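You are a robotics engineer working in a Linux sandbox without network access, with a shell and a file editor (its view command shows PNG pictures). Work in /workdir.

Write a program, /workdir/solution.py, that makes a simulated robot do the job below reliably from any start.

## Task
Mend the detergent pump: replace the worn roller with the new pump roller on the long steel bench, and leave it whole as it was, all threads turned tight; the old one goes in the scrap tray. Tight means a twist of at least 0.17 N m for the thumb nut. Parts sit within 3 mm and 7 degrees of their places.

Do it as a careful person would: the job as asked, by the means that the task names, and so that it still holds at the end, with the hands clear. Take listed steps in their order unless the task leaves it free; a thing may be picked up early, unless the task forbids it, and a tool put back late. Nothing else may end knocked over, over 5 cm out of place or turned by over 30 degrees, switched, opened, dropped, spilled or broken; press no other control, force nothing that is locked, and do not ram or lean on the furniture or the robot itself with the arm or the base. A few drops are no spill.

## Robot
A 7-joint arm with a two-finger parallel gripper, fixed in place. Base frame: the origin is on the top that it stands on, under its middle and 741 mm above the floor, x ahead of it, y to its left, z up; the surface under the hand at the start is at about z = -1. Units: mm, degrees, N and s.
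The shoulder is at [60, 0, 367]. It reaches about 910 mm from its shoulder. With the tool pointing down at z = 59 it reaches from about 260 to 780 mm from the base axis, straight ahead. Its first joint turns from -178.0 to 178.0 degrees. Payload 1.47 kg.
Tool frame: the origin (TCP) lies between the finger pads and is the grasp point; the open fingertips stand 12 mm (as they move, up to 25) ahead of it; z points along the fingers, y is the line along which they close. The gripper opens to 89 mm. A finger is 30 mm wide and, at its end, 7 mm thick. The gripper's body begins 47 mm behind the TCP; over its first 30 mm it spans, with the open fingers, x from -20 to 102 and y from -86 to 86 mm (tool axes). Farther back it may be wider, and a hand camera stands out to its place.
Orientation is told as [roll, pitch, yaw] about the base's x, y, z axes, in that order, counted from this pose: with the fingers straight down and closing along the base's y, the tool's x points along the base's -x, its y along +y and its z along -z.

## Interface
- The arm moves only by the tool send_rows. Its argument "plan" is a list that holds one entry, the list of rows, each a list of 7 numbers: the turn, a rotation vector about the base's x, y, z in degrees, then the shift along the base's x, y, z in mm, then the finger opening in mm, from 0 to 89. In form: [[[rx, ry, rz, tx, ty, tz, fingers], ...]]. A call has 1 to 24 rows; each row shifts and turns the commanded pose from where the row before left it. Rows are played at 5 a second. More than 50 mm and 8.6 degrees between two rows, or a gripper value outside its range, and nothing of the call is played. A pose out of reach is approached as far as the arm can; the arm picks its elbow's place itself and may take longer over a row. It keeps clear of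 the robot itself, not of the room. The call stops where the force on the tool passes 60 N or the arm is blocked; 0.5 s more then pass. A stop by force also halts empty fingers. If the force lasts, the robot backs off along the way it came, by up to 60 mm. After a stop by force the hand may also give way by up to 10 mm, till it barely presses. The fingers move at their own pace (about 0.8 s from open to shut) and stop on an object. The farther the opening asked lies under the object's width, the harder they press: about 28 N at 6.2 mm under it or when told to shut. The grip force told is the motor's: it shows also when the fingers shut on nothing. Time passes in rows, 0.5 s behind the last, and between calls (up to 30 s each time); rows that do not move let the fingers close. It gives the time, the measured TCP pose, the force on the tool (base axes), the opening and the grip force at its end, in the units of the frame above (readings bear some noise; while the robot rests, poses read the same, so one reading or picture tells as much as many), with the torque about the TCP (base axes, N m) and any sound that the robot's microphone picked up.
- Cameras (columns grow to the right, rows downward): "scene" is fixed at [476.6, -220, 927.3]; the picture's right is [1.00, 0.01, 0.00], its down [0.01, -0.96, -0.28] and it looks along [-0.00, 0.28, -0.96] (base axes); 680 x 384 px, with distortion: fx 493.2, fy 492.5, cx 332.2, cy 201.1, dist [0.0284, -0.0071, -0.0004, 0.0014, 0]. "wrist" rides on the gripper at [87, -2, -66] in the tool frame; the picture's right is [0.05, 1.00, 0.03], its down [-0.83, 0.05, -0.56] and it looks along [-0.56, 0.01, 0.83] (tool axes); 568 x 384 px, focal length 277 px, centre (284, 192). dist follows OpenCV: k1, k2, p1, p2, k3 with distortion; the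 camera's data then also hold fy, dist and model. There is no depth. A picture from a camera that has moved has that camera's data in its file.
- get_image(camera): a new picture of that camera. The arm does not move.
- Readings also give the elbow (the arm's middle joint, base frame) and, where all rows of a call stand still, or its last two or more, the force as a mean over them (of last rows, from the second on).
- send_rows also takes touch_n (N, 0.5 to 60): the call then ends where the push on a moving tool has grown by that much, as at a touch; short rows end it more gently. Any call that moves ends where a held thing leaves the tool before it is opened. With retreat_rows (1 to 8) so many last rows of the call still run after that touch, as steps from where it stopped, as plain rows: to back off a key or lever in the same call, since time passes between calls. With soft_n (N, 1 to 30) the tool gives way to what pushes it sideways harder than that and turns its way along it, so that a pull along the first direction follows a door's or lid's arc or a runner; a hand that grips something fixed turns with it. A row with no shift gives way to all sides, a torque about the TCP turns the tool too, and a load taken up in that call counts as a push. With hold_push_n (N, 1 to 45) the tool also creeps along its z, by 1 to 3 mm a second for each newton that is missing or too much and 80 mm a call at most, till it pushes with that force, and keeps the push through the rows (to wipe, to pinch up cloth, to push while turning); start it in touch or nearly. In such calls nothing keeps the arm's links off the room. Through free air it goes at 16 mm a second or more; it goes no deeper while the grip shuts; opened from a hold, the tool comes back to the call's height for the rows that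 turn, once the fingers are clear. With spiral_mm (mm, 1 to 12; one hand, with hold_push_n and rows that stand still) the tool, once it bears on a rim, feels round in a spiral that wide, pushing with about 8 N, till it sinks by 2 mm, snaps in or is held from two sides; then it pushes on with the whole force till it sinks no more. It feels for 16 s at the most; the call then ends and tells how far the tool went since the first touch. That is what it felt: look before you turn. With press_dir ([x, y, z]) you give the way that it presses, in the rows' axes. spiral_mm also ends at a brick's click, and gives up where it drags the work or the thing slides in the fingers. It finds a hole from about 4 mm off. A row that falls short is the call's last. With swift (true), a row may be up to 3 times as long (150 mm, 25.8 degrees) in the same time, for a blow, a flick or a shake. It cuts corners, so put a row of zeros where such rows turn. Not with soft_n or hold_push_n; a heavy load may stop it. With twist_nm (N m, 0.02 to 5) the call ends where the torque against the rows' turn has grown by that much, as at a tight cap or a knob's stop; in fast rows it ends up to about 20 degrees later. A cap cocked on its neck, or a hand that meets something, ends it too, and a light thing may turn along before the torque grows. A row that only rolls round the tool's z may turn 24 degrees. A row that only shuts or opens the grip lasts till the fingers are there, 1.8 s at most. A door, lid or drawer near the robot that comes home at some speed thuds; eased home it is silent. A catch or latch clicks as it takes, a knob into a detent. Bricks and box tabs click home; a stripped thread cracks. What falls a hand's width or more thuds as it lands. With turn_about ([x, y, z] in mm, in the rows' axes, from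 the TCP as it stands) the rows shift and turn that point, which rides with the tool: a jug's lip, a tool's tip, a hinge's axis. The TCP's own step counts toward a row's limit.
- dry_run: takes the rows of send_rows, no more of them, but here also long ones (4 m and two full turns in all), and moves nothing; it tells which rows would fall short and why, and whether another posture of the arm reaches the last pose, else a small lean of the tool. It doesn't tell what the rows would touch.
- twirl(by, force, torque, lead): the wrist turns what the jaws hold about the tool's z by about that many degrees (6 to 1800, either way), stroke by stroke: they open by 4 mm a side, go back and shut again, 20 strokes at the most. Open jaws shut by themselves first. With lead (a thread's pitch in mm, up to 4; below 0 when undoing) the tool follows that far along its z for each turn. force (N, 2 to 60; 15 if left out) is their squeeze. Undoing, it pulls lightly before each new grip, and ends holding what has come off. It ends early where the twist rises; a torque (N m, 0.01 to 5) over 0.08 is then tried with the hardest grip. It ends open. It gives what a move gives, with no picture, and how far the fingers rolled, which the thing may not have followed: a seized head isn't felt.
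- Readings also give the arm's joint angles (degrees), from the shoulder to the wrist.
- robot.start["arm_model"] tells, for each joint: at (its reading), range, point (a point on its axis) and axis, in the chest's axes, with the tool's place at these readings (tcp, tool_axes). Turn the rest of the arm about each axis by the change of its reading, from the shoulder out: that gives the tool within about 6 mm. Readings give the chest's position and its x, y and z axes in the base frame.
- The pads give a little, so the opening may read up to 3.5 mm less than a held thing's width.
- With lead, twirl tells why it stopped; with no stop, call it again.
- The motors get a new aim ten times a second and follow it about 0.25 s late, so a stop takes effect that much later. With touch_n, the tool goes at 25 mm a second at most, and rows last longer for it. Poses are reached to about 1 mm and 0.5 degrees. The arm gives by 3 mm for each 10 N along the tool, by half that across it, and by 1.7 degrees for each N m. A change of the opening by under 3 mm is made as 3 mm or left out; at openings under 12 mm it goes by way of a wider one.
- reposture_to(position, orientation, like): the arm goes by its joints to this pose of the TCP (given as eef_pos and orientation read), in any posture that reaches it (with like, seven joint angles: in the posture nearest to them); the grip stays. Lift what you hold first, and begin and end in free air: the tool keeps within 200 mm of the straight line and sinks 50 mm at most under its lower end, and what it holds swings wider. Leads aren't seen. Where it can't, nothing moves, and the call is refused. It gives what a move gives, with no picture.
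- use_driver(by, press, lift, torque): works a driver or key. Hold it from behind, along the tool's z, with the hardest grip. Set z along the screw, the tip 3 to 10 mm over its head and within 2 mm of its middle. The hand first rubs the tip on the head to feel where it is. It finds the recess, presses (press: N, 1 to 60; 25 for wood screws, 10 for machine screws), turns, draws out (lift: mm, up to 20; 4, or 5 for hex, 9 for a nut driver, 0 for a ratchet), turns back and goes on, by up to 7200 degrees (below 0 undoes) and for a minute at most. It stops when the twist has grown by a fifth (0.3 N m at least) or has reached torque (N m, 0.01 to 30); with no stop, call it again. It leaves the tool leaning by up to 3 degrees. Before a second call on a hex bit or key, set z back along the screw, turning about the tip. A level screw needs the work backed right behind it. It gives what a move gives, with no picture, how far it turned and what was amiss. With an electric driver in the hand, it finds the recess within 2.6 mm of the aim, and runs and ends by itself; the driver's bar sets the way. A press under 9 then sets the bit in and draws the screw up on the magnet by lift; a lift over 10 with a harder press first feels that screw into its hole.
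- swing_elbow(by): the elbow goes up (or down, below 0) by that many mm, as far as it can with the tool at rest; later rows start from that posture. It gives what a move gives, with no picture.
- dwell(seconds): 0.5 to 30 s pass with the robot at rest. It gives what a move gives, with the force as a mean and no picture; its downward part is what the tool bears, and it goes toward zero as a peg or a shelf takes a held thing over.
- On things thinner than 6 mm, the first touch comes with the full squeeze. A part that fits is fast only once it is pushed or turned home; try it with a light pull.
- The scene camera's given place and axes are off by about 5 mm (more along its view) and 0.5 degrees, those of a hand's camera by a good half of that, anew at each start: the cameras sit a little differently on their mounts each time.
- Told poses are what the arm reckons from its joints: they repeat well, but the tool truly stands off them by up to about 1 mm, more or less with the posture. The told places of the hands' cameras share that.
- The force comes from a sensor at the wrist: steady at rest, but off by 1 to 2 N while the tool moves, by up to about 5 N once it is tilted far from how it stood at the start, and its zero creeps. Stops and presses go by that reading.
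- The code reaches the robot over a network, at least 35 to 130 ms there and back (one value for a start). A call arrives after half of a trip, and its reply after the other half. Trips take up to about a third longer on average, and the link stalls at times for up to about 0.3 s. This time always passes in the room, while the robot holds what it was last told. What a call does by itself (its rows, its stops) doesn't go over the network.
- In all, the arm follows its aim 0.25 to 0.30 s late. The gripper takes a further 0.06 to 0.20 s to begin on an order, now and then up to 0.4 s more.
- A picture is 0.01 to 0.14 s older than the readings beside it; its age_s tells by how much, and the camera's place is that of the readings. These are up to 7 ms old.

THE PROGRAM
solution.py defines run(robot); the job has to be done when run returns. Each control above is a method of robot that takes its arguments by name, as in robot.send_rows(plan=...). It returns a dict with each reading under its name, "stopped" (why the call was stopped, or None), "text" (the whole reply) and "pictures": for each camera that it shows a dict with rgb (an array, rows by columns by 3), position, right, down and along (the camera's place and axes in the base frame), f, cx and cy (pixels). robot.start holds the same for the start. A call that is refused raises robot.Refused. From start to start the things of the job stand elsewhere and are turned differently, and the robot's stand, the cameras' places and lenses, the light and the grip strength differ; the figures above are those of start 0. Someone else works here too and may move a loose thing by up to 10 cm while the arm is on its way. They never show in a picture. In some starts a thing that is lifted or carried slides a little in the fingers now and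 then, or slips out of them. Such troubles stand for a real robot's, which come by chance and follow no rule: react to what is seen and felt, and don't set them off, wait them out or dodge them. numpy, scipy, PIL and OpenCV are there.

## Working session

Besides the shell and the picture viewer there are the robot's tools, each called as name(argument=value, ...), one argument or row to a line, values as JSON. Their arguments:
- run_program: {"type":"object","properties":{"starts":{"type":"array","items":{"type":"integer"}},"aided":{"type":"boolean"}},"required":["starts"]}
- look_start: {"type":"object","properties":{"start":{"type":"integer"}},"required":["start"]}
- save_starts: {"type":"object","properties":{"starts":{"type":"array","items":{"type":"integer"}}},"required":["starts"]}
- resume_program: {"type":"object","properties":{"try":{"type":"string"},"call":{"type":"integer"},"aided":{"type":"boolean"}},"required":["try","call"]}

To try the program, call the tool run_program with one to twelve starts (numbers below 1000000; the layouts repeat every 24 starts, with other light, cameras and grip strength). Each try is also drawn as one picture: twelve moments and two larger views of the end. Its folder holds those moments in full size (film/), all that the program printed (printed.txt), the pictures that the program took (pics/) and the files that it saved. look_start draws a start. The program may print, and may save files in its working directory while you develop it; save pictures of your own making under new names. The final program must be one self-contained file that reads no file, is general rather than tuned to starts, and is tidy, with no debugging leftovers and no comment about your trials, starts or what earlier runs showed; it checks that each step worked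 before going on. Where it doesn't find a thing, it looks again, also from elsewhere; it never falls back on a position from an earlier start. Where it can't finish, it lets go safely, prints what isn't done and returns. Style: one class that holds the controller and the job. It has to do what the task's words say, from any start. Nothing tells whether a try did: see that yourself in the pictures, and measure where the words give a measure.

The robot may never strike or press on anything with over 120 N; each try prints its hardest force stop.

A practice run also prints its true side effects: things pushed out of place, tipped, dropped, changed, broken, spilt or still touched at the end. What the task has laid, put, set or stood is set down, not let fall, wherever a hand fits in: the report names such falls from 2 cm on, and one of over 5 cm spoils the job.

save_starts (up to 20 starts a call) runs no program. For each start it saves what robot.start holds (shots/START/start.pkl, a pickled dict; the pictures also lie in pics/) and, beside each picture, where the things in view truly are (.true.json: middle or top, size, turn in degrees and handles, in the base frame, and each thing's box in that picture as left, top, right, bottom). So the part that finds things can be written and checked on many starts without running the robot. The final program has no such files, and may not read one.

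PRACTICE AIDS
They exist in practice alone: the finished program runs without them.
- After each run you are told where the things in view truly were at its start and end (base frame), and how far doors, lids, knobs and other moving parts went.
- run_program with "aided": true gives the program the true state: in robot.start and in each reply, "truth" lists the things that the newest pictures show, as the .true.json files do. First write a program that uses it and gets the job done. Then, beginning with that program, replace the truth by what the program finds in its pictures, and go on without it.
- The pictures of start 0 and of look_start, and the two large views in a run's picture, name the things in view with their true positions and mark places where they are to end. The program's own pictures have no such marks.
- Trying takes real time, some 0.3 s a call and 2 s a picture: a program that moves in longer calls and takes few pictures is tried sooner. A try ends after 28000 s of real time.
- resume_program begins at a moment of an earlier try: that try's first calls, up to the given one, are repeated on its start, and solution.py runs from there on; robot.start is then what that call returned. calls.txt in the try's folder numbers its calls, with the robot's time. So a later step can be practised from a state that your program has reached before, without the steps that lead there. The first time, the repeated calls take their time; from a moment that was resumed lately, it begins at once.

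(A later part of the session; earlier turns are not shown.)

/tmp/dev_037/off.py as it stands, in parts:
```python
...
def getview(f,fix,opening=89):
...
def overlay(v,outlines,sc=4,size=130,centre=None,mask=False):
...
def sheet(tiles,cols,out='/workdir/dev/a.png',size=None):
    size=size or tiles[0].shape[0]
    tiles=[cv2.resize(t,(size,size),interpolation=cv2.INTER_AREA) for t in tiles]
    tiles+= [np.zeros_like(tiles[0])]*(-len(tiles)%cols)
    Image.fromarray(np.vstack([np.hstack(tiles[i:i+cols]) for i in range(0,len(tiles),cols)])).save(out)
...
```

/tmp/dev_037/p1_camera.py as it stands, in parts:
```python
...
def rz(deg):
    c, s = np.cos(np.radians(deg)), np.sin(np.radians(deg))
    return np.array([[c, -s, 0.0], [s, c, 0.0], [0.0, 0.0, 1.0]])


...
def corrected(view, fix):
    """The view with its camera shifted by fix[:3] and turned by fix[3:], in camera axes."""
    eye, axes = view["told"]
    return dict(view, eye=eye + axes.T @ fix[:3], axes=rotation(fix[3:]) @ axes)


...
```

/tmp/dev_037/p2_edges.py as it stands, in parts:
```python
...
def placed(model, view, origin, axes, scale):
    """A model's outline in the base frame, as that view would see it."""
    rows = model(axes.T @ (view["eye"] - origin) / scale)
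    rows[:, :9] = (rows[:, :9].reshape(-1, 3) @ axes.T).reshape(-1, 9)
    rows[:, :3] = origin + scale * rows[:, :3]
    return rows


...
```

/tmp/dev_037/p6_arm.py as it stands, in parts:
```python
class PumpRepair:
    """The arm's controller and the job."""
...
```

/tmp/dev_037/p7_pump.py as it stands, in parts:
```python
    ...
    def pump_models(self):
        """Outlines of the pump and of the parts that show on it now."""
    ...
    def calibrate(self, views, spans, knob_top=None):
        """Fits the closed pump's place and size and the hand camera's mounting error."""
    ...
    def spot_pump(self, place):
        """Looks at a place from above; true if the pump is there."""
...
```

```bash
cd /workdir && cat dev/p7_pump.py && ls runs/037_start48003 runs/037_start48003/pics && cat runs/037_start48003/printed.txt
```

```text
    # ------------------------------------------------------------ the pump

    def on_pump(self, point):
        return self.origin + self.scale * rz(self.yaw) @ np.asarray(point, float)

    def pump_models(self):
        """Outlines of the pump and of the parts that show on it now."""
        models = [base_outline]
        models += [moved(nut_outline, nut.seat + nut.proud * UP) for nut in self.nuts if nut.where == "pump"]
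        if self.cover.where == "pump":
            return models + [moved(knob_outline, self.cover.seat)]
        if self.retainer.where == "pump":
            return models + [posts_outline, moved(retainer_outline, self.retainer.seat)]
        seats = [pin_place(angle, ROLLER_TOP) for angle in PIN_ANGLES]
        return models + [posts_outline] + [moved(roller_outline, seat) for seat in seats
                                           if "pump" in (self.worn.where, self.new.where)
                                           or apart(seat, self.worn.seat) > 1]

    def fit_pump(self, view, spans=(6, 4, 2, 2)):
        """Fits the pump near where it was: how well the picture bears it out, its origin, yaw and size."""
        def scene(x):
            return [(view, np.vstack([placed(model, view, x[:3], rz(x[3]), x[4]) for model in models]))]

        if self.held:
            view = hide(view, [np.vstack([rim(self.held_top() - drop * UP, self.held.radius + 1, LIGHT, 0)[:, :3]
                                          for drop in (0, min(self.held.height, ROLLER_HEIGHT))])])
        models, known = self.pump_models(), self.room is not None
        spread = [10, 10, 0.01, 5, 1e-4] if known else [10, 10, 5, 5, 0.03]
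        x, (share,) = fit(scene, [*self.origin, self.yaw, self.scale], spread, spans)
        log('pump', share, x[:2], x[3])
        return share, x[:3], x[3], x[4]

    def follow_pump(self, view):
        share, *pose = max(self.fit_pump(view), self.fit_pump(view, (20, 14, 8, 4, 2, 2)), key=lambda found: found[0])
        if share > 0.45:
            self.origin, self.yaw, self.scale = pose
        return share > 0.45

    def calibrate(self, views, spans, knob_top=None):
        """Fits the closed pump's place and size and the hand camera's mounting error."""
        def scene(x):
            models = [base_outline, moved(knob_outline, self.cover.seat),
                      *(moved(nut_outline, nut.seat + proud * UP) for nut, proud in zip(self.nuts, x[5:7]))]
            return [(view, placed(model, view, x[:3] - x[4] * KNOB_TOP * UP, rz(x[3]), x[4]))
                    for view in (corrected(v, x[7:]) for v in views) for model in models]

        guess = np.array([*self.on_pump(KNOB_TOP * UP), self.yaw, self.scale, 0.7, 0.7, *self.fix])
        prior = np.array([*guess[:2], BENCH_GUESS + KNOB_TOP, self.yaw, 1.0, 0.7, 0.7, *np.zeros(6)])
        spread = np.array([10, 10, 6, 5, 0.03, 0.8, 0.8, 2, 2, 4, 0.3, 0.3, 0.3])
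        if knob_top is not None:
            guess[7:10] += views[0]["axes"] @ UP * (knob_top - guess[2])
            guess[2], prior[2], spread[2] = knob_top, knob_top, 0.01
        x, shares = fit(scene, guess, spread, spans, prior)
        log('views', np.reshape(shares, (len(views), -1)).mean(1))
        if np.mean(shares) < 0.62:
            raise RuntimeError("the pictures of the pump do not agree")
        self.origin, self.yaw, self.scale, self.fix = x[:3] - x[4] * KNOB_TOP * UP, x[3], x[4], x[7:]
        self.nuts[0].proud, self.nuts[1].proud = x[5:7]
        log('closed', float(np.mean(shares)), self.origin, self.yaw, str(round(self.scale, 4)), self.fix, x[5:7])

    def spot_pump(self, place):
        """Looks at a place from above; true if the pump is there."""
        self.fly(place, azimuth(place))
        view, before, trials = self.look(), (self.origin, self.yaw), []
        for _, origin, yaw in pump_candidates(view, self.aim, 330)[:2]:
            for flip in (0, 180):
                self.origin = origin if before[0] is None else np.append(origin[:2], before[0][2])
                self.yaw = yaw + flip
                trials.append(self.fit_pump(view, (10, 8, 5, 3, 2)))
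        self.origin, self.yaw = before
        share, *pose = max(trials, key=lambda trial: trial[0], default=(0,))
        if share > 0.5:
            self.origin, self.yaw, self.scale = pose
        return share > 0.5

    def find_pump(self):
        for swing in (0, 40, 80, -40, -80):
            places = [origin for _, origin, _ in pump_candidates(self.overview(), (0, 0), 800)[:2]]
            if any(self.spot_pump(place) for place in places + [rz(swing) @ [600, 0, 0]]):
                return
        raise RuntimeError("the pump was not found")

    def survey(self):
        """Measures the pump from all sides and by touch, and maps what stands around it."""
        self.jaws, self.room = 89.0, None
        self.find_pump()
        far, near, middle = [], [], self.on_pump([0, -60, 0])
        for turn, distance in ((-20, 0), (-70, 20), (-135, 40), (-130, 170), (-95, 160), (-55, 170), (-15, 150),
                               (25, 160), (65, 150), (105, 130), (135, 150), (125, -20), (70, -20)):
            heading = azimuth(middle) + turn
            self.fly(middle + rz(heading) @ [distance, 0, 0], heading, SURVEY_HEIGHT)
            far.append(self.look())
        self.calibrate(far[::2], (6, 4, 2))
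        self.map_bench(far)
        above = self.on_pump((NUT_TOP + 45) * UP)
        for heading in np.linspace(*self.free_arc(above), 4)[::-1]:
            self.travel(above, heading)
            near.append(self.look())
        self.calibrate(near + far[::4], (6, 4, 2))
        self.jaws = 0.0
        self.go(self.on_pump(KNOB_TOP * UP) + 42 * UP, self.yaw)
        if not self.lower(34, 2.5, 1.5):
            raise RuntimeError("the cover's knob was not felt where it was seen")
        knob_top = self.position[2] - fingertip(0)
        self.rise(self.aim[2] + 30)
        self.calibrate(near + far[::4], (3, 2, 2), knob_top)
        far = [corrected(view, self.fix) for view in far]
        self.see_tray(far, self.origin)
        self.see_part(self.new, far, self.origin, 330)
        self.first_views = far
        self.share_bench()
        np.savez_compressed('map.npz', h=self.heights, yaw=self.yaw)
runs/037_start48003:
calls.txt
film
film.png
pics
printed.txt
solution.py

runs/037_start48003/pics:
000_scene.json
000_scene.png
000_wrist.json
000_wrist.png
001_scene.json
001_scene.png
005_wrist.json
005_wrist.png
008_wrist.json
008_wrist.png
012_wrist.json
012_wrist.png
015_wrist.json
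015_wrist.png
019_wrist.json
019_wrist.png
022_wrist.json
022_wrist.png
026_wrist.json
026_wrist.png
029_wrist.json
029_wrist.png
032_wrist.json
032_wrist.png
036_wrist.json
036_wrist.png
039_wrist.json
039_wrist.png
043_wrist.json
043_wrist.png
046_wrist.json
046_wrist.png
050_wrist.json
050_wrist.png
052_scene.json
052_scene.png
056_wrist.json
056_wrist.png
059_wrist.json
059_wrist.png
063_wrist.json
063_wrist.png
066_wrist.json
066_wrist.png
070_wrist.json
070_wrist.png
073_wrist.json
073_wrist.png
077_wrist.json
077_wrist.png
080_wrist.json
080_wrist.png
084_wrist.json
084_wrist.png
087_wrist.json
087_wrist.png
090_wrist.json
090_wrist.png
094_wrist.json
094_wrist.png
097_wrist.json
097_wrist.png
101_wrist.json
101_wrist.png
103_scene.json
103_scene.png
107_wrist.json
107_wrist.png
110_wrist.json
110_wrist.png
114_wrist.json
114_wrist.png
117_wrist.json
117_wrist.png
121_wrist.json
121_wrist.png
124_wrist.json
124_wrist.png
127_wrist.json
127_wrist.png
131_wrist.json
131_wrist.png
134_wrist.json
134_wrist.png
138_wrist.json
138_wrist.png
141_wrist.json
141_wrist.png
144_wrist.json
144_wrist.png
148_wrist.json
148_wrist.png
151_wrist.json
151_wrist.png
153_scene.json
153_scene.png
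156_wrist.json
156_wrist.png
160_wrist.json
160_wrist.png
163_wrist.json
163_wrist.png
167_wrist.json
167_wrist.png
170_wrist.json
170_wrist.png
173_wrist.json
173_wrist.png
177_wrist.json
177_wrist.png
180_wrist.json
180_wrist.png
183_wrist.json
183_wrist.png
187_wrist.json
187_wrist.png
190_wrist.json
190_wrist.png
193_wrist.json
193_wrist.png
196_wrist.json
196_wrist.png
200_wrist.json
200_wrist.png
Stopped, as the pictures of the pump do not agree. Not done: find the pump, take off the first thumb nut, take off the second thumb nut, take off the cover, take off the retainer, find the worn roller, put the worn roller in the scrap tray, fit the new roller, refit the retainer, refit the cover, fasten the second thumb nut, fasten the first thumb nut.
```

```bash
cd /workdir && cat dev/p0_head.py dev/p1_camera.py dev/p2_edges.py dev/p4_find.py dev/off.py
```

```text
"""Replaces the worn roller of the detergent pump.

The pump is opened (thumb nuts, cover, retainer), the worn roller goes to the scrap tray, the
new one onto its pin, and the pump is closed and tightened. Parts are found by fitting their
outlines to the hand camera's pictures. Units: mm, degrees, N, N m.
"""
from contextlib import suppress
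from itertools import product
from types import SimpleNamespace

import cv2
import numpy as np
from scipy import ndimage
from scipy.spatial.transform import Rotation as Rot

UP = np.array([0.0, 0.0, 1.0])
FINGERS_DOWN = np.diag([-1.0, 1.0, -1.0])
LIGHT, BLUE, FAINT = 0, 1, 2

# The pump at its nominal size, from the bench under its rotor; x runs through the studs.
BASE_LOW, BASE_HIGH = (-74.6, -63.0, -10.0), (74.6, 55.4, 43.0)
NOZZLE_X, NOZZLE_Y, NOZZLE_RADIUS, NOZZLE_TOP = 52.0, -71.0, 8.0, 27.0
WELL_RADIUS, WELL_TOP = 39.6, 53.3
STUD_X, STUD_TOP, PITCH, THREAD = 59.6, 100.5, 1.0, 5.8
POST_RADIUS, POST_TOP = 7.6, 88.8
PIN_CIRCLE, PIN_ANGLES, PIN_TOP = 23.1, (90.0, 210.0, 330.0), 75.5
ROLLER_TOP, ROLLER_RADIUS, ROLLER_HEIGHT, ROLLER_BORE = 69.1, 9.6, 23.0, 3.15
HUB_TOP, HUB_RADIUS, HUB_HEIGHT, RETAINER_HEIGHT, EYE_RADIUS, EYE_BORE = 85.6, 7.5, 12.55, 16.5, 7.1, 3.45
KNOB_TOP, KNOB_RADIUS, KNOB_HEIGHT = 110.1, 9.5, 16.0
COVER_RADIUS, COVER_HEIGHT, EAR_RADIUS, EAR_BORE = 47.4, 67.8, 10.7, 3.85
NUT_TOP, NUT_RADIUS, NUT_HEAD, NUT_HEIGHT, NUT_BORE, NUT_COLLAR = 113.3, 12.3, 12.9, 19.5, 3.3, 8.0
NUT_RESTS = (90.0, NUT_RADIUS), (58.0, 13.8)
TRAY_HALF, TRAY_HEIGHT, TRAY_FLOOR = (40.0, 45.0), 28.0, 4.0

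# The arm: the wrist lies inward of the TCP and behind it, and keeps within a span of the shoulder.
SHOULDER = np.array([60.0, 0.0, 367.0])
WRIST_INWARD, WRIST_BEHIND, WRIST_FOLDED, WRIST_SPAN = 76.0, 247.0, 170.0, 628.0
NEAREST, WIDEST_SWING, WRIST_RANGE = 270.0, 97.0, 145.0

BENCH_GUESS = -5.0                      # the bench's height until it is measured
HIGH, SURVEY_HEIGHT = 335.0, 400.0      # heights of the TCP for crossing the bench and for mapping it
LEANS = (*range(0, 33, 4), -8, -16)     # leans of the tool for a grasp, the preferred first
ASIDES = (0, 8, -8, 12, -12)            # spots of the pads for a grasp, from their middle to their edges
LEAN_BACK, LEAN_OUT = -25.0, 45.0       # leans at which a toppled part is best taken and set down
CELL, BARE = 3.0, -100.0                # the map's cell size, and its height for an empty cell
LEVELS = np.arange(-10.0, 300.0, 10.0)  # heights over the bench at which the room is charted
SEEN = 0.65                             # the share of an outline that has to show in a search
PRESS = 3.8                             # how far the hand bears down on a nut to keep the pump still
TIGHT = 0.26                            # 0.17 N m and a margin for the sensor's noise
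TRIES = 4                               # attempts at each step


# ---------------------------------------------------------------- geometry and cameras

def rz(deg):
    c, s = np.cos(np.radians(deg)), np.sin(np.radians(deg))
    return np.array([[c, -s, 0.0], [s, c, 0.0], [0.0, 0.0, 1.0]])


def rotation(vector):
    return Rot.from_rotvec(np.asarray(vector, float), degrees=True).as_matrix()


def wrap(deg, period=360.0):
    return (deg + period / 2) % period - period / 2


def ramp(value, low, high):
    return np.clip((value - low) / (high - low), 0, 1)


def bearing(v):
    return float(np.degrees(np.arctan2(v[1], v[0])))


def unit(v):
    return v / np.maximum(np.linalg.norm(v, axis=-1, keepdims=True), 1e-9)


def apart(a, b):
    """Distance between two points as seen from above."""
    return float(np.hypot(a[0] - b[0], a[1] - b[1]))


def tool_axes(heading, lean=0.0):
    """The camera's side of the tool faces the heading; lean swings the fingers that way."""
    return rz(heading + 180) @ FINGERS_DOWN @ rotation([0, lean, 0])


def azimuth(place):
    return bearing(place - SHOULDER)


def within_reach(place):
    """The nearest place at that height where the arm can easily hold the tool upright."""
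    farthest = np.sqrt(WRIST_SPAN ** 2 - (place[2] + WRIST_BEHIND - SHOULDER[2]) ** 2) + WRIST_INWARD
    radius = np.clip(apart(place, SHOULDER), NEAREST, farthest)
    swing = np.clip(azimuth(place), -WIDEST_SWING, WIDEST_SWING)
    return SHOULDER + rz(swing) @ [radius, 0, place[2] - SHOULDER[2]]


def wrist_places(places, heading, lean):
    fingers = tool_axes(heading, lean)[:, 2]
    flange = places - WRIST_BEHIND * fingers - SHOULDER
    return SHOULDER + flange - WRIST_INWARD * unit(flange - np.multiply.outer(flange @ fingers, fingers))


def reaches(places, heading, lean, stretch=1.0):
    """Whether the arm can come down to these poses, neither overstretched nor folded against itself."""
    wrist = wrist_places(places, heading, lean) - SHOULDER
    folded = np.linalg.norm(wrist[..., :2], axis=-1) < WRIST_FOLDED + np.clip(1.5 * lean, 0, 40)
    return ~folded & (np.linalg.norm(wrist, axis=-1) <= WRIST_SPAN + stretch)


def make_view(picture, fix=None):
    """A picture with its camera and the channels in which edges are sought."""
    rgb = cv2.GaussianBlur(np.asarray(picture["rgb"], np.float32), (0, 0), 0.6)
    axes = np.array([picture["right"], picture["down"], picture["along"]], float)
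    view = {
        "rgb": rgb,
        "channels": np.dstack([rgb.mean(2), rgb[..., 2] - rgb[..., 0]]),
        "told": (np.array(picture["position"], float), axes),
        "focal": np.array([picture["f"], picture.get("fy", picture["f"])], float),
        "centre": np.array([picture["cx"], picture["cy"]], float) - 0.5,
        "dist": picture.get("dist"),
        "hidden": np.zeros(rgb.shape[:2], np.uint8),
    }
    return corrected(view, np.zeros(6) if fix is None else fix)


def corrected(view, fix):
    """The view with its camera shifted by fix[:3] and turned by fix[3:], in camera axes."""
    eye, axes = view["told"]
    return dict(view, eye=eye + axes.T @ fix[:3], axes=rotation(fix[3:]) @ axes)


def project(view, points):
    q = (np.asarray(points, float) - view["eye"]) @ view["axes"].T
    xy = np.clip(q[..., :2] / np.maximum(q[..., 2:], 1e-3), -2.0, 2.0)
    if view["dist"] is not None:
        k1, k2, p1, p2, k3 = view["dist"]
        x, y = xy[..., 0], xy[..., 1]
        r2 = np.minimum(x * x + y * y, 1.5)
        gain = 1 + r2 * (k1 + r2 * (k2 + r2 * k3))
        xy = np.stack([x * gain + 2 * p1 * x * y + p2 * (r2 + 2 * x * x),
                       y * gain + 2 * p2 * x * y + p1 * (r2 + 2 * y * y)], -1)
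    return xy * view["focal"] + view["centre"]


def sample(image, pixels, outside=0.0):
    flat = np.asarray(pixels, np.float32).reshape(-1, 2)
    grid = np.pad(flat, ((0, -len(flat) % 1024), (0, 0))).reshape(-1, 1024, 2)
    values = cv2.remap(image, grid, None, cv2.INTER_LINEAR, borderValue=(outside,) * 4)
    return values.reshape(-1, *image.shape[2:])[:len(flat)].reshape(pixels.shape[:-1] + image.shape[2:])


def in_sight(view, pixels, border=3):
    size = np.array(view["rgb"].shape[1::-1])
    inside = np.all((pixels > border) & (pixels < size - 1 - border), -1)
    return inside & (sample(view["hidden"], pixels) == 0)


def hide(view, blocks):
    """The view with what lies behind these blocks, each given by its corners, marked as hidden."""
    mask = view["hidden"].copy()
    for corners in blocks:
        cv2.fillConvexPoly(mask, cv2.convexHull(np.round(project(view, corners)).astype(np.int32)), 255)
    return dict(view, hidden=mask)


def ground_grid(centre, half, step, z):
    ticks = np.arange(-half, half + step / 2, step)
    x, y = np.meshgrid(centre[0] + ticks, centre[1] + ticks)
    return np.dstack([x, y, np.full(x.shape, float(z))])


# ---------------------------------------------------------------- outlines and their fit
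# An outline has a row for each edge point: place, tangent, outward direction, channel,
# polarity (1: the channel is higher inside, -1: lower, 0: either) and whether it shows.

def edge_rows(place, tangent, outward, channel, polarity, shows=True):
    rows = np.empty((len(place), 12))
    rows[:, 0:3], rows[:, 3:6], rows[:, 6:9] = place, tangent, outward
    rows[:, 9], rows[:, 10], rows[:, 11] = channel, polarity, shows
    return rows


def rim(centre, radius, channel, polarity, count=32):
    angle = np.arange(count) * 2 * np.pi / count
    c, s, zero = np.cos(angle), np.sin(angle), np.zeros(count)
    outward = np.stack([c, s, zero], 1)
    return edge_rows(centre + radius * outward, np.stack([-s, c, zero], 1), outward, channel, polarity)


def flanks(top, radius, height, eye, channel, polarity, count=6):
    towards = (eye - top)[:2]
    spread = np.arccos(min(1.0, radius / max(np.hypot(*towards), 1e-6)))
    angle = np.repeat(np.arctan2(towards[1], towards[0]) + np.array([-spread, spread]), count)
    outward = np.stack([np.cos(angle), np.sin(angle), 0 * angle], 1)
    drop = np.tile(np.linspace(0.1, 0.9, count), 2)[:, None] * height * UP
    return edge_rows(top + radius * outward - drop, UP, outward, channel, polarity, spread > 1.1)


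def drum(radius, height, bevel, eye, channel, polarity, foot=True):
    """A cylinder that hangs from the origin: its top rim, its flanks and the near side of its foot."""
    upper = rim(-bevel * UP, radius - bevel, channel, polarity)
    lower = rim((bevel - height) * UP, radius - bevel, channel, polarity)
    sight = unit(eye - upper[:, :3])
    facing = np.sum(sight * upper[:, 6:9], 1)
    grazing = bevel * unit(upper[:, 6:9] * sight[:, 2:] - np.outer(facing, UP))
    near = facing > 0.12
    upper[:, :3] += np.where(near[:, None], bevel * UP, grazing)
    upper[near, 9:11] = LIGHT, 1
    upper[:, 11] = near | (facing < 0.0)
    lower[:, :3] += grazing
    lower[:, 11] = near & foot
    return np.vstack([upper, lower, flanks(0 * UP, radius, height, eye, channel, polarity)])


def slab(low, high, fillet, eye, channel, polarity, count=16):
    """The silhouette of a box with rounded edges, without its lower edges."""
    low, high = np.array(low, float) + fillet, np.array(high, float) - fillet
    rows = []
    for along in range(3):
        a, b = (along + 1) % 3, (along + 2) % 3
        for side_a, side_b in ((1, 1), (1, -1), (-1, 1), (-1, -1)):
            side = np.zeros(3)
            side[a], side[b] = side_a, side_b
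            if side[2] < 0:
                continue
            place = np.tile(np.where(side > 0, high, low), (count if along < 2 else count // 3, 1))
            place[:, along] = np.linspace(low[along] + 1, high[along] - 1, len(place))
            sight = place[0] - eye
            outward = np.zeros(3)
            outward[a], outward[b] = -sight[b], sight[a]
            outward = unit(outward * np.sign(outward @ side))
            shows = outward[a] * side_a > 0 and outward[b] * side_b > 0
            rows.append(edge_rows(place + fillet * outward, np.eye(3)[along], outward, channel, polarity, shows))
    return np.vstack(rows)


def placed(model, view, origin, axes, scale):
    """A model's outline in the base frame, as that view would see it."""
    rows = model(axes.T @ (view["eye"] - origin) / scale)
    rows[:, :9] = (rows[:, :9].reshape(-1, 3) @ axes.T).reshape(-1, 9)
    rows[:, :3] = origin + scale * rows[:, :3]
    return rows


def image_normals(view, rows):
    pixels = project(view, rows[:, :3])
    tangent = unit(project(view, rows[:, :3] + 0.1 * rows[:, 3:6]) - pixels)
    normal = tangent[:, ::-1] * [1, -1]
    outward = project(view, rows[:, :3] + 0.1 * rows[:, 6:9]) - pixels
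    return pixels, normal * np.where(np.sum(normal * outward, 1) < 0, -1, 1)[:, None]


def edge_strength(view, rows, pixels, normal):
    """The step of each row's channel across the edge, and the step that counts as a clear one."""
    inner = sample(view["channels"], pixels - 0.8 * normal)
    outer = sample(view["channels"], pixels + 0.8 * normal)
    step = np.where(rows[:, 9] == BLUE, (inner - outer)[..., 1], (inner - outer)[..., 0])
    step = np.where(rows[:, 10] == 0, np.abs(step), step * rows[:, 10])
    return step, (2.5 + 0.02 * (inner + outer)[..., 0]) * np.where(rows[:, 9] == FAINT, 0.5, 1.0)


def match_edges(view, rows, span):
    """For each row the nearby edge in the picture (span in pixels), its normal and a weight."""
    pixels, normal = image_normals(view, rows)
    offsets = np.arange(-span - 0.5, span + 0.6, 0.5)
    step, clear = edge_strength(view, rows, pixels + offsets[:, None, None] * normal, normal)
    peak = (step[1:-1] >= step[:-2]) & (step[1:-1] >= step[2:])
    merit = np.sqrt(np.maximum(step / clear, 0))[1:-1] * peak
    best = np.argmax(merit * np.exp(-0.5 * (offsets[1:-1, None] / (0.7 * span)) ** 2), 0)
    index = np.arange(len(rows))
    before, here, after = (step[best + k, index] for k in range(3))
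    shift = np.clip(0.5 * (after - before) / np.maximum(2 * here - before - after, 1e-6), -1, 1)
    found = pixels + (offsets[best + 1] + 0.5 * shift)[:, None] * normal
    visible = (rows[:, 11] > 0) & in_sight(view, pixels)
    weight = np.clip(merit[best, index] ** 2 - 0.5, 0, 1) * visible * in_sight(view, found)
    return found, normal, weight, visible


def fit(scene, guess, spread, spans=(6, 3, 2), prior=None):
    """Fits the parameters of scene(x), a list of (view, outline), to the pictures' edges.

    Returns them, and for each outline the share of its visible points that lie on an edge.
    """
    x = np.array(guess, float)
    prior = x.copy() if prior is None else np.asarray(prior, float)
    spread = np.asarray(spread, float)

    def misses(at):
        pixels = np.vstack([project(view, rows[:, :3]) for view, rows in scene(at)])
        return np.sum((pixels - found) * normal, 1)

    for span in spans:
        matches = [match_edges(view, rows, span) for view, rows in scene(x)]
        found, normal, weight, visible = (np.concatenate(part) for part in zip(*matches))
        miss = misses(x)
        slope = np.stack([(misses(x + 1e-3 * step) - miss) / 1e-3 for step in np.diag(spread)], 1)
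        change = np.zeros(len(x))
        for tolerance in np.geomspace(0.6 * span, 0.2 * span, 8):
            trust = weight / (1 + ((miss + slope @ change) / tolerance) ** 2) ** 2
            change = -np.linalg.solve(slope.T @ (trust[:, None] * slope) + np.eye(len(x)),
                                      slope.T @ (trust * miss) + (x - prior) / spread)
        x += change * spread
    cuts = np.cumsum([len(match[2]) for match in matches])[:-1]
    good = np.split(weight * (np.abs(misses(x)) < 1.0), cuts)
    return x, [g.sum() / max(v.sum(), 12) for g, v in zip(good, np.split(visible, cuts))]


def agreed(shares):
    """The share that two views at least, and half of them, bear out."""
    return sorted(shares)[-min(len(shares), max(2, len(shares) // 2))]


# ---------------------------------------------------------------- finding things by colour

def colour_maps(view):
    """How much of each colour a pixel has (0 to 1), with the colour cast taken out."""
    tones = np.log(view["rgb"] + 5.0)
    light = tones.mean(2)
    plain = (light > np.percentile(light, 35)) & (np.ptp(tones, axis=2) < 0.45)
    tones -= np.median(tones[plain] if plain.sum() > 500 else tones.reshape(-1, 3), axis=0)
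    r, g, b = np.moveaxis(tones, 2, 0)
    around = cv2.medianBlur(view["channels"][..., LIGHT].astype(np.uint8), 41)
    return {
        "blue": ramp(b - r, 0.35, 0.65),
        "red": ramp(r - g, 0.55, 0.8) * ramp((g - b) - 0.45 * (r - g), 0.15, 0.0),
        "orange": ramp(r - b, 0.45, 0.8) * ramp(r - g, 0.3, 0.45) * ramp((g - b) - 0.3 * (r - g), -0.1, 0.05),
        "brown": ramp(g, -0.4, -0.7) * ramp(r - b, 0.2, 0.35) * ramp(g - b, 0.05, 0.15) * ramp(r - g, 0.7, 0.5),
        "white": ramp(light - np.log(around + 5.0), 0.0, 0.3) * ramp(np.ptp(tones, axis=2), 0.35, 0.2),
        "black": ramp(tones.max(2), -0.4, -0.8) * ramp(np.ptp(tones, axis=2), 0.6, 0.35),
    }


def pump_candidates(view, centre, half):
    """Rough places of the pump in a picture from afar: (score, origin, yaw), the best first."""
    colours, step = colour_maps(view), 5.0

    def layer(name, z):
        return sample(colours[name], project(view, ground_grid(centre, half, step, z)))

    grid = ground_grid(centre, half, step, BENCH_GUESS)
    top = layer("blue", BENCH_GUESS + BASE_HIGH[2])
    around = np.minimum(top, layer("blue", BENCH_GUESS))
    black = cv2.dilate(cv2.blur(layer("black", BENCH_GUESS + NUT_TOP - 6), (3, 3)), np.ones((2, 2)))
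    tray = cv2.dilate(cv2.blur(layer("red", BENCH_GUESS + 15), (13, 13)), np.ones((41, 41)))
    cells = ground_grid((0, 0), 170, step, 0)
    yaws, scores = np.arange(0, 360, 7.5), []
    for yaw in yaws:
        x, y, _ = np.moveaxis(cells @ rz(yaw), 2, 0)
        beyond = np.maximum(np.abs(x) - BASE_HIGH[0], np.maximum(y - BASE_HIGH[1], BASE_LOW[1] - y))
        knobs = np.hypot(np.minimum(np.abs(x), np.abs(np.abs(x) - STUD_X)), y) < 6
        terms = ((top, (beyond < -2) & (np.hypot(x, y) > 46), 1.0), (top, np.hypot(x, y) < 30, -0.3),
                 (around, (beyond > 4) & (beyond < 22), -1.0), (black, knobs, 0.5),
                 (tray, np.hypot(x - 155, y) < 12, 0.25))
        scores.append(sum(cv2.filter2D(image, -1, (gain * mask / mask.sum()).astype(np.float32))
                          for image, mask, gain in terms))
    best, turn = np.max(scores, 0), np.argmax(scores, 0)
    best[np.hypot(grid[..., 0], grid[..., 1]) > 800] = 0
    peaks = np.argwhere((best == ndimage.maximum_filter(best, 25)) & (best > 0.6))
    return sorted(((best[i, j], grid[i, j], yaws[turn[i, j]]) for i, j in peaks), key=lambda c: -c[0])


def seen_colour(views, colour, grid):
    """How much of that colour the views agree to see at each point of a level grid."""
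    layers = []
    for view in views:
        pixels = project(view, grid)
        layers.append(np.ma.array(sample(colour_maps(view)[colour], pixels), mask=~in_sight(view, pixels)))
    return np.ma.median(np.ma.stack(layers), axis=0).filled(0).astype(np.float32)


def colour_spots(views, colour, centre, half, radius):
    """Places at the level of centre where a patch of that colour and size shows, the clearest first."""
    step = radius / 6
    grid = ground_grid(centre, half, step, centre[2])
    distance = np.linalg.norm(ground_grid((0, 0), 2 * radius, step, 0), axis=2) / radius
    inside, outside = distance < 1, (distance > 1.4) & (distance < 2)
    score = cv2.filter2D(seen_colour(views, colour, grid), -1, inside / inside.sum() - outside / outside.sum())
    peaks = np.argwhere((score == ndimage.maximum_filter(score, 13)) & (score > 0.12))
    return [grid[i, j] for i, j in sorted(peaks, key=lambda peak: -score[tuple(peak)])]
import sys,glob,json,re,ast,time
from PIL import Image
exec(''.join(open(f).read() for f in sorted(glob.glob('/workdir/dev/p[0-5]*_*.py'))))
def finger_mask(v,p,a,o): return hide(v,p+finger_blocks(o)@a.T)['hidden']
def load(f):
    d=json.load(open(f.replace('.png','.json'))); d['rgb']=np.array(Image.open(f).convert('RGB')); return d
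def getview(f,fix,opening=89):
    d=load(f); v=make_view(d,np.array(fix))
    # tool pose guessed from the camera (upright tool)
    z=re.sub(r'\d+_wrist','000_wrist',f); s=load(z if glob.glob(z) else '/workdir/start0/pics/000_wrist.png')
    A0=np.array([s['right'],s['down'],s['along']]); A=np.array([d['right'],d['down'],d['along']])
    axes=A.T@A0@FINGERS_DOWN
    pos=np.array(d['position'])-axes@np.array([87,-1,-66.])
    v['hidden']=finger_mask(v,pos,axes,opening); v['tcp']=pos; v['tool']=axes
    return v
def logline(run,key):
    l=[l for l in open(run+'/log.txt') if l.startswith(key+' ')][-1]
    return [ast.literal_eval(t) for t in re.findall(r'\[[^\]]*\]|-?[\d.]+',l[len(key):])]
def overlay(v,outlines,sc=4,size=130,centre=None,mask=False):
    rows=np.vstack(outlines); rows=rows[rows[:,11]>0]; p=project(v,rows[:,:3])
    c=np.round((p.min(0)+p.max(0))/2 if centre is None else centre).astype(int)
    img=v['rgb'].copy()
    if mask: img[...,2]+=(v['hidden']>0)*50
    im=cv2.getRectSubPix(np.clip(255*(img/255)**0.7,0,255).astype(np.uint8),(size+1,size+1),(float(c[0]),float(c[1])))
    im=cv2.resize(im,None,fx=sc,fy=sc,interpolation=cv2.INTER_CUBIC)
    f,n,w,vis=match_edges(v,rows,2); ok=(np.abs(np.sum((p-f)*n,1))<1)&(w>0.5)
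    for q,o,s in zip((p-c+size/2+0.5)*sc,ok,vis):
        if s: cv2.circle(im,(int(q[0]),int(q[1])),1,(0,255,0) if o else (255,0,255),-1)
    return im
def sheet(tiles,cols,out='/workdir/dev/a.png',size=None):
    size=size or tiles[0].shape[0]
    tiles=[cv2.resize(t,(size,size),interpolation=cv2.INTER_AREA) for t in tiles]
    tiles+= [np.zeros_like(tiles[0])]*(-len(tiles)%cols)
    Image.fromarray(np.vstack([np.hstack(tiles[i:i+cols]) for i in range(0,len(tiles),cols)])).save(out)
def picfile(run,call):
    calls=[int(l.split()[0]) for l in open(f'/workdir/runs/{run}/calls.txt') if 'image' in l]
    fs=[f for f in sorted(glob.glob(f'/workdir/runs/{run}/pics/*.png'),key=lambda f:int(f.split('/')[-1].split('_')[0])) if '/000_' not in f]
    return fs[calls.index(call)]
def runview(run,call):
    """view of a logged run, with tcp/tool/opening; also returns scale"""
    sh,o,yaw,sc,fix=logline('/workdir/runs/'+run,'closed')[:5]
    l=[l for l in open(f'/workdir/runs/{run}/trace.txt') if l.startswith(f'{call} pic')][0]
    pos,ori,op=[ast.literal_eval(t) for t in re.findall(r'\[[^\]]*\]|-?[\d.]+',l.split('pic')[1])]
    v=make_view(load(picfile(run,call)),np.array(fix)); v['tcp']=np.array(pos); v['tool']=Rot.from_euler('xyz',ori,degrees=True).as_matrix()@FINGERS_DOWN
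    v['hidden']=finger_mask(v,v['tcp'],v['tool'],op); v['scale']=sc; v['origin']=np.array(o); v['yaw']=yaw; v['opening']=op
    return v
```

```bash
cd /workdir && python3 -c "
from PIL import Image
import glob
fs=sorted(glob.glob('runs/037_start48003/pics/*_wrist.png'))[1:15]
fs=['runs/037_start48003/pics/001_scene.png']+fs
W=Image.new('RGB',(568*4,384*4))
for i,f in enumerate(fs):
    W.paste(Image.open(f).resize((568,384)),(568*(i%4),384*(i//4)))
W.save('dev/a.png')
"
```

```text
(no output)
```

View /workdir/dev/a.png

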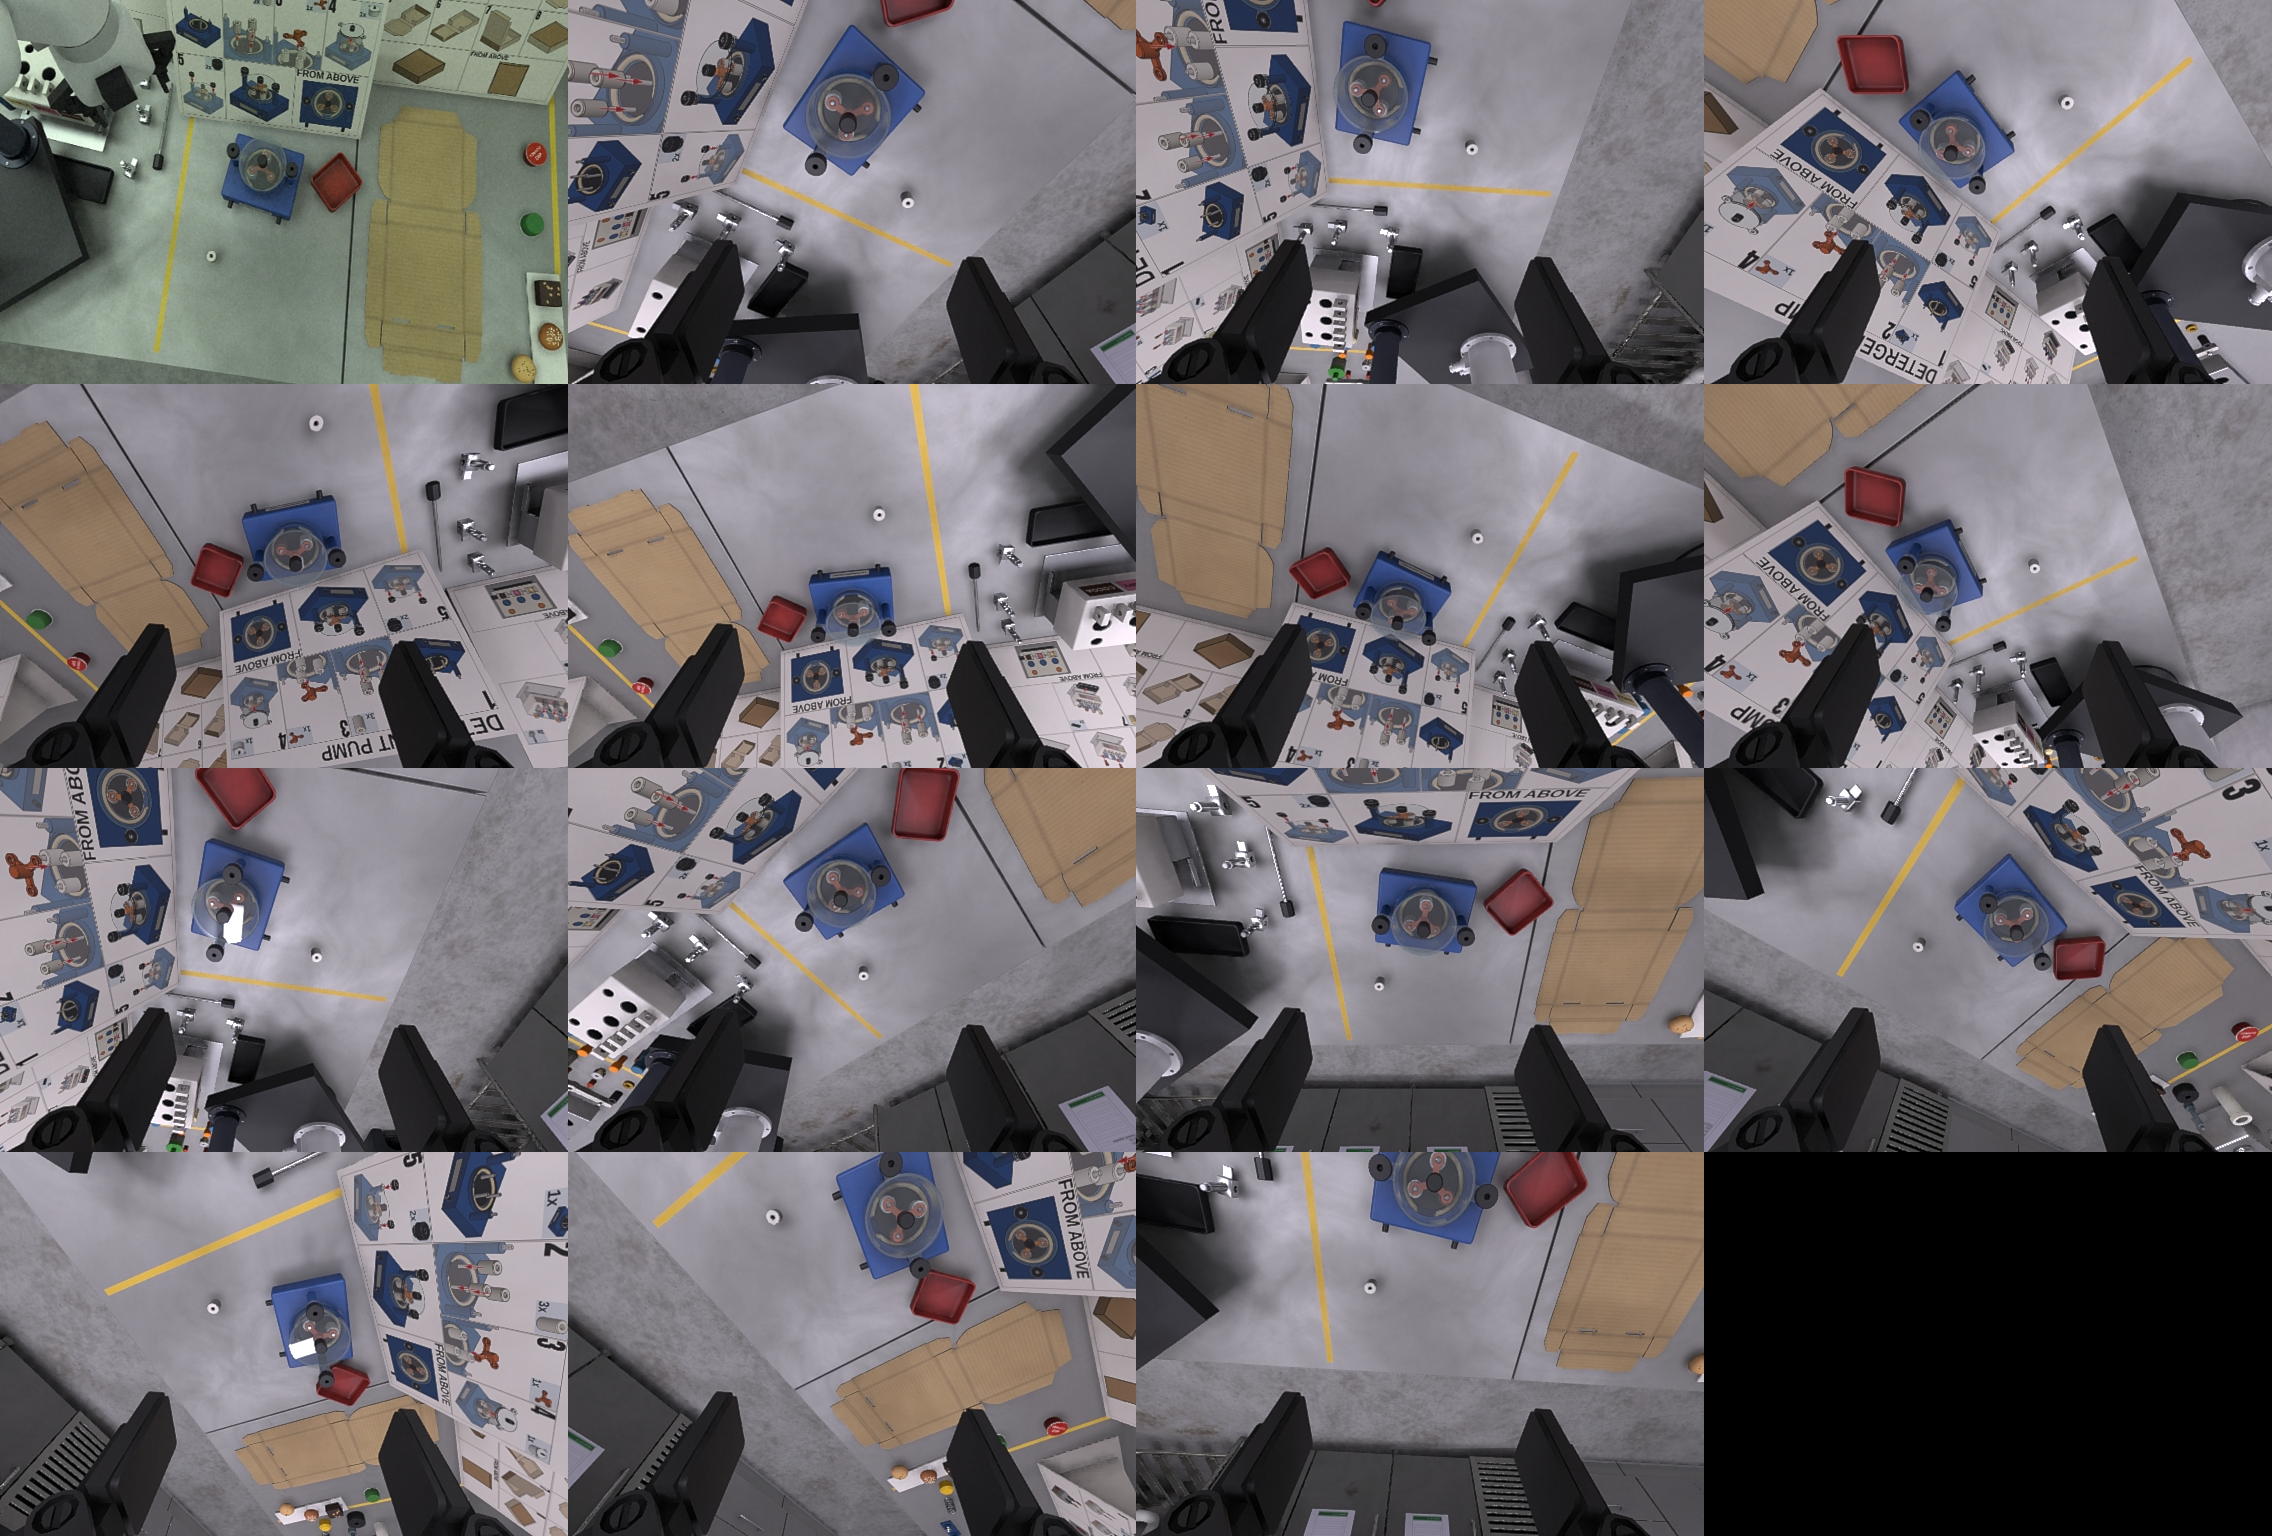

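```bash
cd /workdir && cat dev/mk.sh dev/log.py dev/ed.py; sed -n 1,60p dev/p3_models.py; cat > dev/t_cal.py <<'EOF'
exec(open('/workdir/dev/off.py').read())
def log(*a): print(*[np.round(x,3).tolist() if isinstance(x,(np.ndarray,float)) else x for x in a])
def trace(*a): pass
def log_truth(*a): pass
exec(''.join(open(f).read() for f in sorted(glob.glob('/workdir/dev/p[6-9]_*.py'))))
class R: start=dict(eef_pos=[0,0,0],orientation=[0,0,0],opening=89)
run=sys.argv[1]
fs=sorted(glob.glob(f'/workdir/runs/{run}/pics/*_wrist.png'),key=lambda f:int(f.split('/')[-1].split('_')[0]))[1:15]
vs=[getview(f,np.zeros(6)) for f in fs]
j=PumpRepair(R); j.fly=lambda *a:None; j.look=lambda:vs[0]; j.aim=vs[0]['tcp']
print(j.spot_pump(vs[0]['tcp']), j.origin,j.yaw,j.scale)
def tiles(vs):
    return [overlay(corrected(v,j.fix),[placed(m,corrected(v,j.fix),j.origin,rz(j.yaw),j.scale) for m in j.pump_models()],3,160) for v in vs]
t=tiles([vs[0]]+vs[1::2])
try: j.calibrate(vs[1::2],(6,4,2))
except Exception as e: print(e)
sheet(t,4)
EOF
python3 dev/t_cal.py 037_start48003
```

```text
cd /workdir && cat dev/p?_*.py dev/log.py > solution.py && python3 -c "exec(open('solution.py').read())"


def log(*a):
    f = lambda v: np.round(v, 2).tolist() if isinstance(v, (np.ndarray, float, np.floating)) else v
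    for name in ('log.txt', 'trace.txt'):
        with open(name, 'a') as o:
            print(*[f(v) for v in a], f'@{CALLS[0]}', file=o)


CALLS = [0]


def trace(j, part, options):
    CALLS[0] += 1
    r = j.reading
    with open('trace.txt', 'a') as o:
        if part is None:
            print(CALLS[0], 'pic', r['eef_pos'], r['orientation'], r['opening'], file=o)
        else:
            print(CALLS[0], f"t{r['time']:.0f} n{len(part)}", np.round(part[:, 2:6].sum(0), 1).tolist(), round(part[-1, 6]), options or '', '>',
                  r['eef_pos'], 'e', np.round(j.position - j.aim - part[:, 3:6].sum(0), 1).tolist(), 'o', r['orientation'], 'F', r['wrist_force'], 'T', r['ft_torque'][2],
                  'g', r['opening'], 'j', [round(a) for a in r['joint angles']], (r['stopped'] or '')[:70], file=o)


def things(reply):
    t = reply.get('truth', [])
    return t['things'] if isinstance(t, dict) else t


def log_truth(j, reply):
    if j.held:
        near = [x for x in things(reply) if j.held.name.split()[-1] in x['name'] and x.get('centre') and np.linalg.norm(j.position - x['centre']) < 70]
        for x in near[:1]:
            log('  true hold', x['name'], j.axes.T @ (x['centre'] - j.position), 'tilt', x.get('tilt'), 'lean', round(j.lean), 'turn', [round(wrap(v - j.heading)) for k, v in x.items() if 'turn' in k or 'yaw' in k])


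def log_lost(j, part):
    t = things(j.robot.get_image(camera='scene'))
    trace(j, None, None)
    t = t + things(j.robot.get_image(camera='wrist'))
    trace(j, None, None)
    log('truth', sorted({(x['name'], tuple(x.get('centre') or ()), x.get('tilt')) for x in t if part and part.name.split()[-1] == x['name'].split()[-1]}))
def sub(name,old,new,count=1):
    import glob
    p=glob.glob(f'/workdir/dev/{name}_*.py')[0]; s=open(p).read()
    assert old in s,(name,old); assert count!=1 or s.count(old)==1,(name,old,s.count(old))
    open(p,'w').write(s.replace(old,new))
def redo(name,func,new):
    import glob,re
    p=glob.glob(f'/workdir/dev/{name}_*.py')[0]; s=open(p).read()
    m=re.search(r'^( *)def '+func+r'\(',s,re.M); ind=len(m.group(1)); rest=s[m.end():]
    e=re.search(r'\n+(?=^ {0,%d}\S)'%ind,rest,re.M); end=m.end()+(e.start() if e else len(rest.rstrip('\n')))
    open(p,'w').write(s[:m.start()]+new.strip('\n')+s[end:])


# ---------------------------------------------------------------- the things' outlines
# A loose part has its origin in the middle of its top face.

def moved(model, origin):
    def outline(eye):
        rows = model(eye - origin)
        rows[:, :3] += origin
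        return rows
    return outline


def pin_place(angle, z):
    return rz(angle) @ np.array([PIN_CIRCLE, 0.0, z])


def base_outline(eye):
    rows = slab(BASE_LOW, BASE_HIGH, 4.2, eye, BLUE, 1)
    rows[rows[:, 2] < 8, 11] = 0
    return np.vstack([rows, rim(WELL_TOP * UP, WELL_RADIUS, BLUE, -1)])


def posts_outline(eye):
    return np.vstack([flanks(np.array([x, 0, POST_TOP - 2]), POST_RADIUS, 42, eye, LIGHT, -1, 8)
                      for x in (-STUD_X, STUD_X)])


def nut_outline(eye):
    return np.vstack([drum(NUT_RADIUS, NUT_HEAD, 0.95, eye, LIGHT, -1), rim(0 * UP, NUT_BORE, LIGHT, -1, 16)])


def knob_outline(eye):
    return drum(KNOB_RADIUS, KNOB_HEIGHT - 1, 0.0, eye, LIGHT, -1)


def cover_outline(eye):
    rows = [knob_outline(eye), rim(-KNOB_HEIGHT * UP, COVER_RADIUS, FAINT, 0)]
    for x in (-STUD_X, STUD_X):
        middle = np.array([x, 0.0, -KNOB_HEIGHT])
        ear = rim(middle, EAR_RADIUS, FAINT, 0)
        ear[:, 11] = np.hypot(ear[:, 0], ear[:, 1]) > COVER_RADIUS + 5
        hole = rim(middle, EAR_BORE, FAINT, 0, 16)
        rows += [ear, hole]
    return np.vstack(rows)


def retainer_outline(eye):
    rows = [drum(HUB_RADIUS, HUB_HEIGHT, 0.8, eye, BLUE, -1, foot=False)]
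    for angle in PIN_ANGLES:
        middle = pin_place(angle, -HUB_HEIGHT)
        ring = rim(middle, EYE_RADIUS, BLUE, -1, 24)
        ring[:, 11] = ring[:, 6:8] @ unit(middle[:2]) > -0.7
        near = np.sum((eye - ring[:, :3]) * ring[:, 6:9], 1) > 0
        ring[near, 2] -= 2.65
        rows += [ring, rim(middle, EYE_BORE, BLUE, 1, 12)]
    return np.vstack(rows)


def roller_outline(eye):
pump 0.926 [165.949, 591.762] 46.101
pump 0.794 [165.88, 591.825] 226.122
True [165.94909066 591.76221255  -2.70590614] 46.100739818028124 1.0298759624947034
views [0.911, 0.195, 0.222, 0.819, 0.192, 0.166, 0.149]
the pictures of the pump do not agree
```

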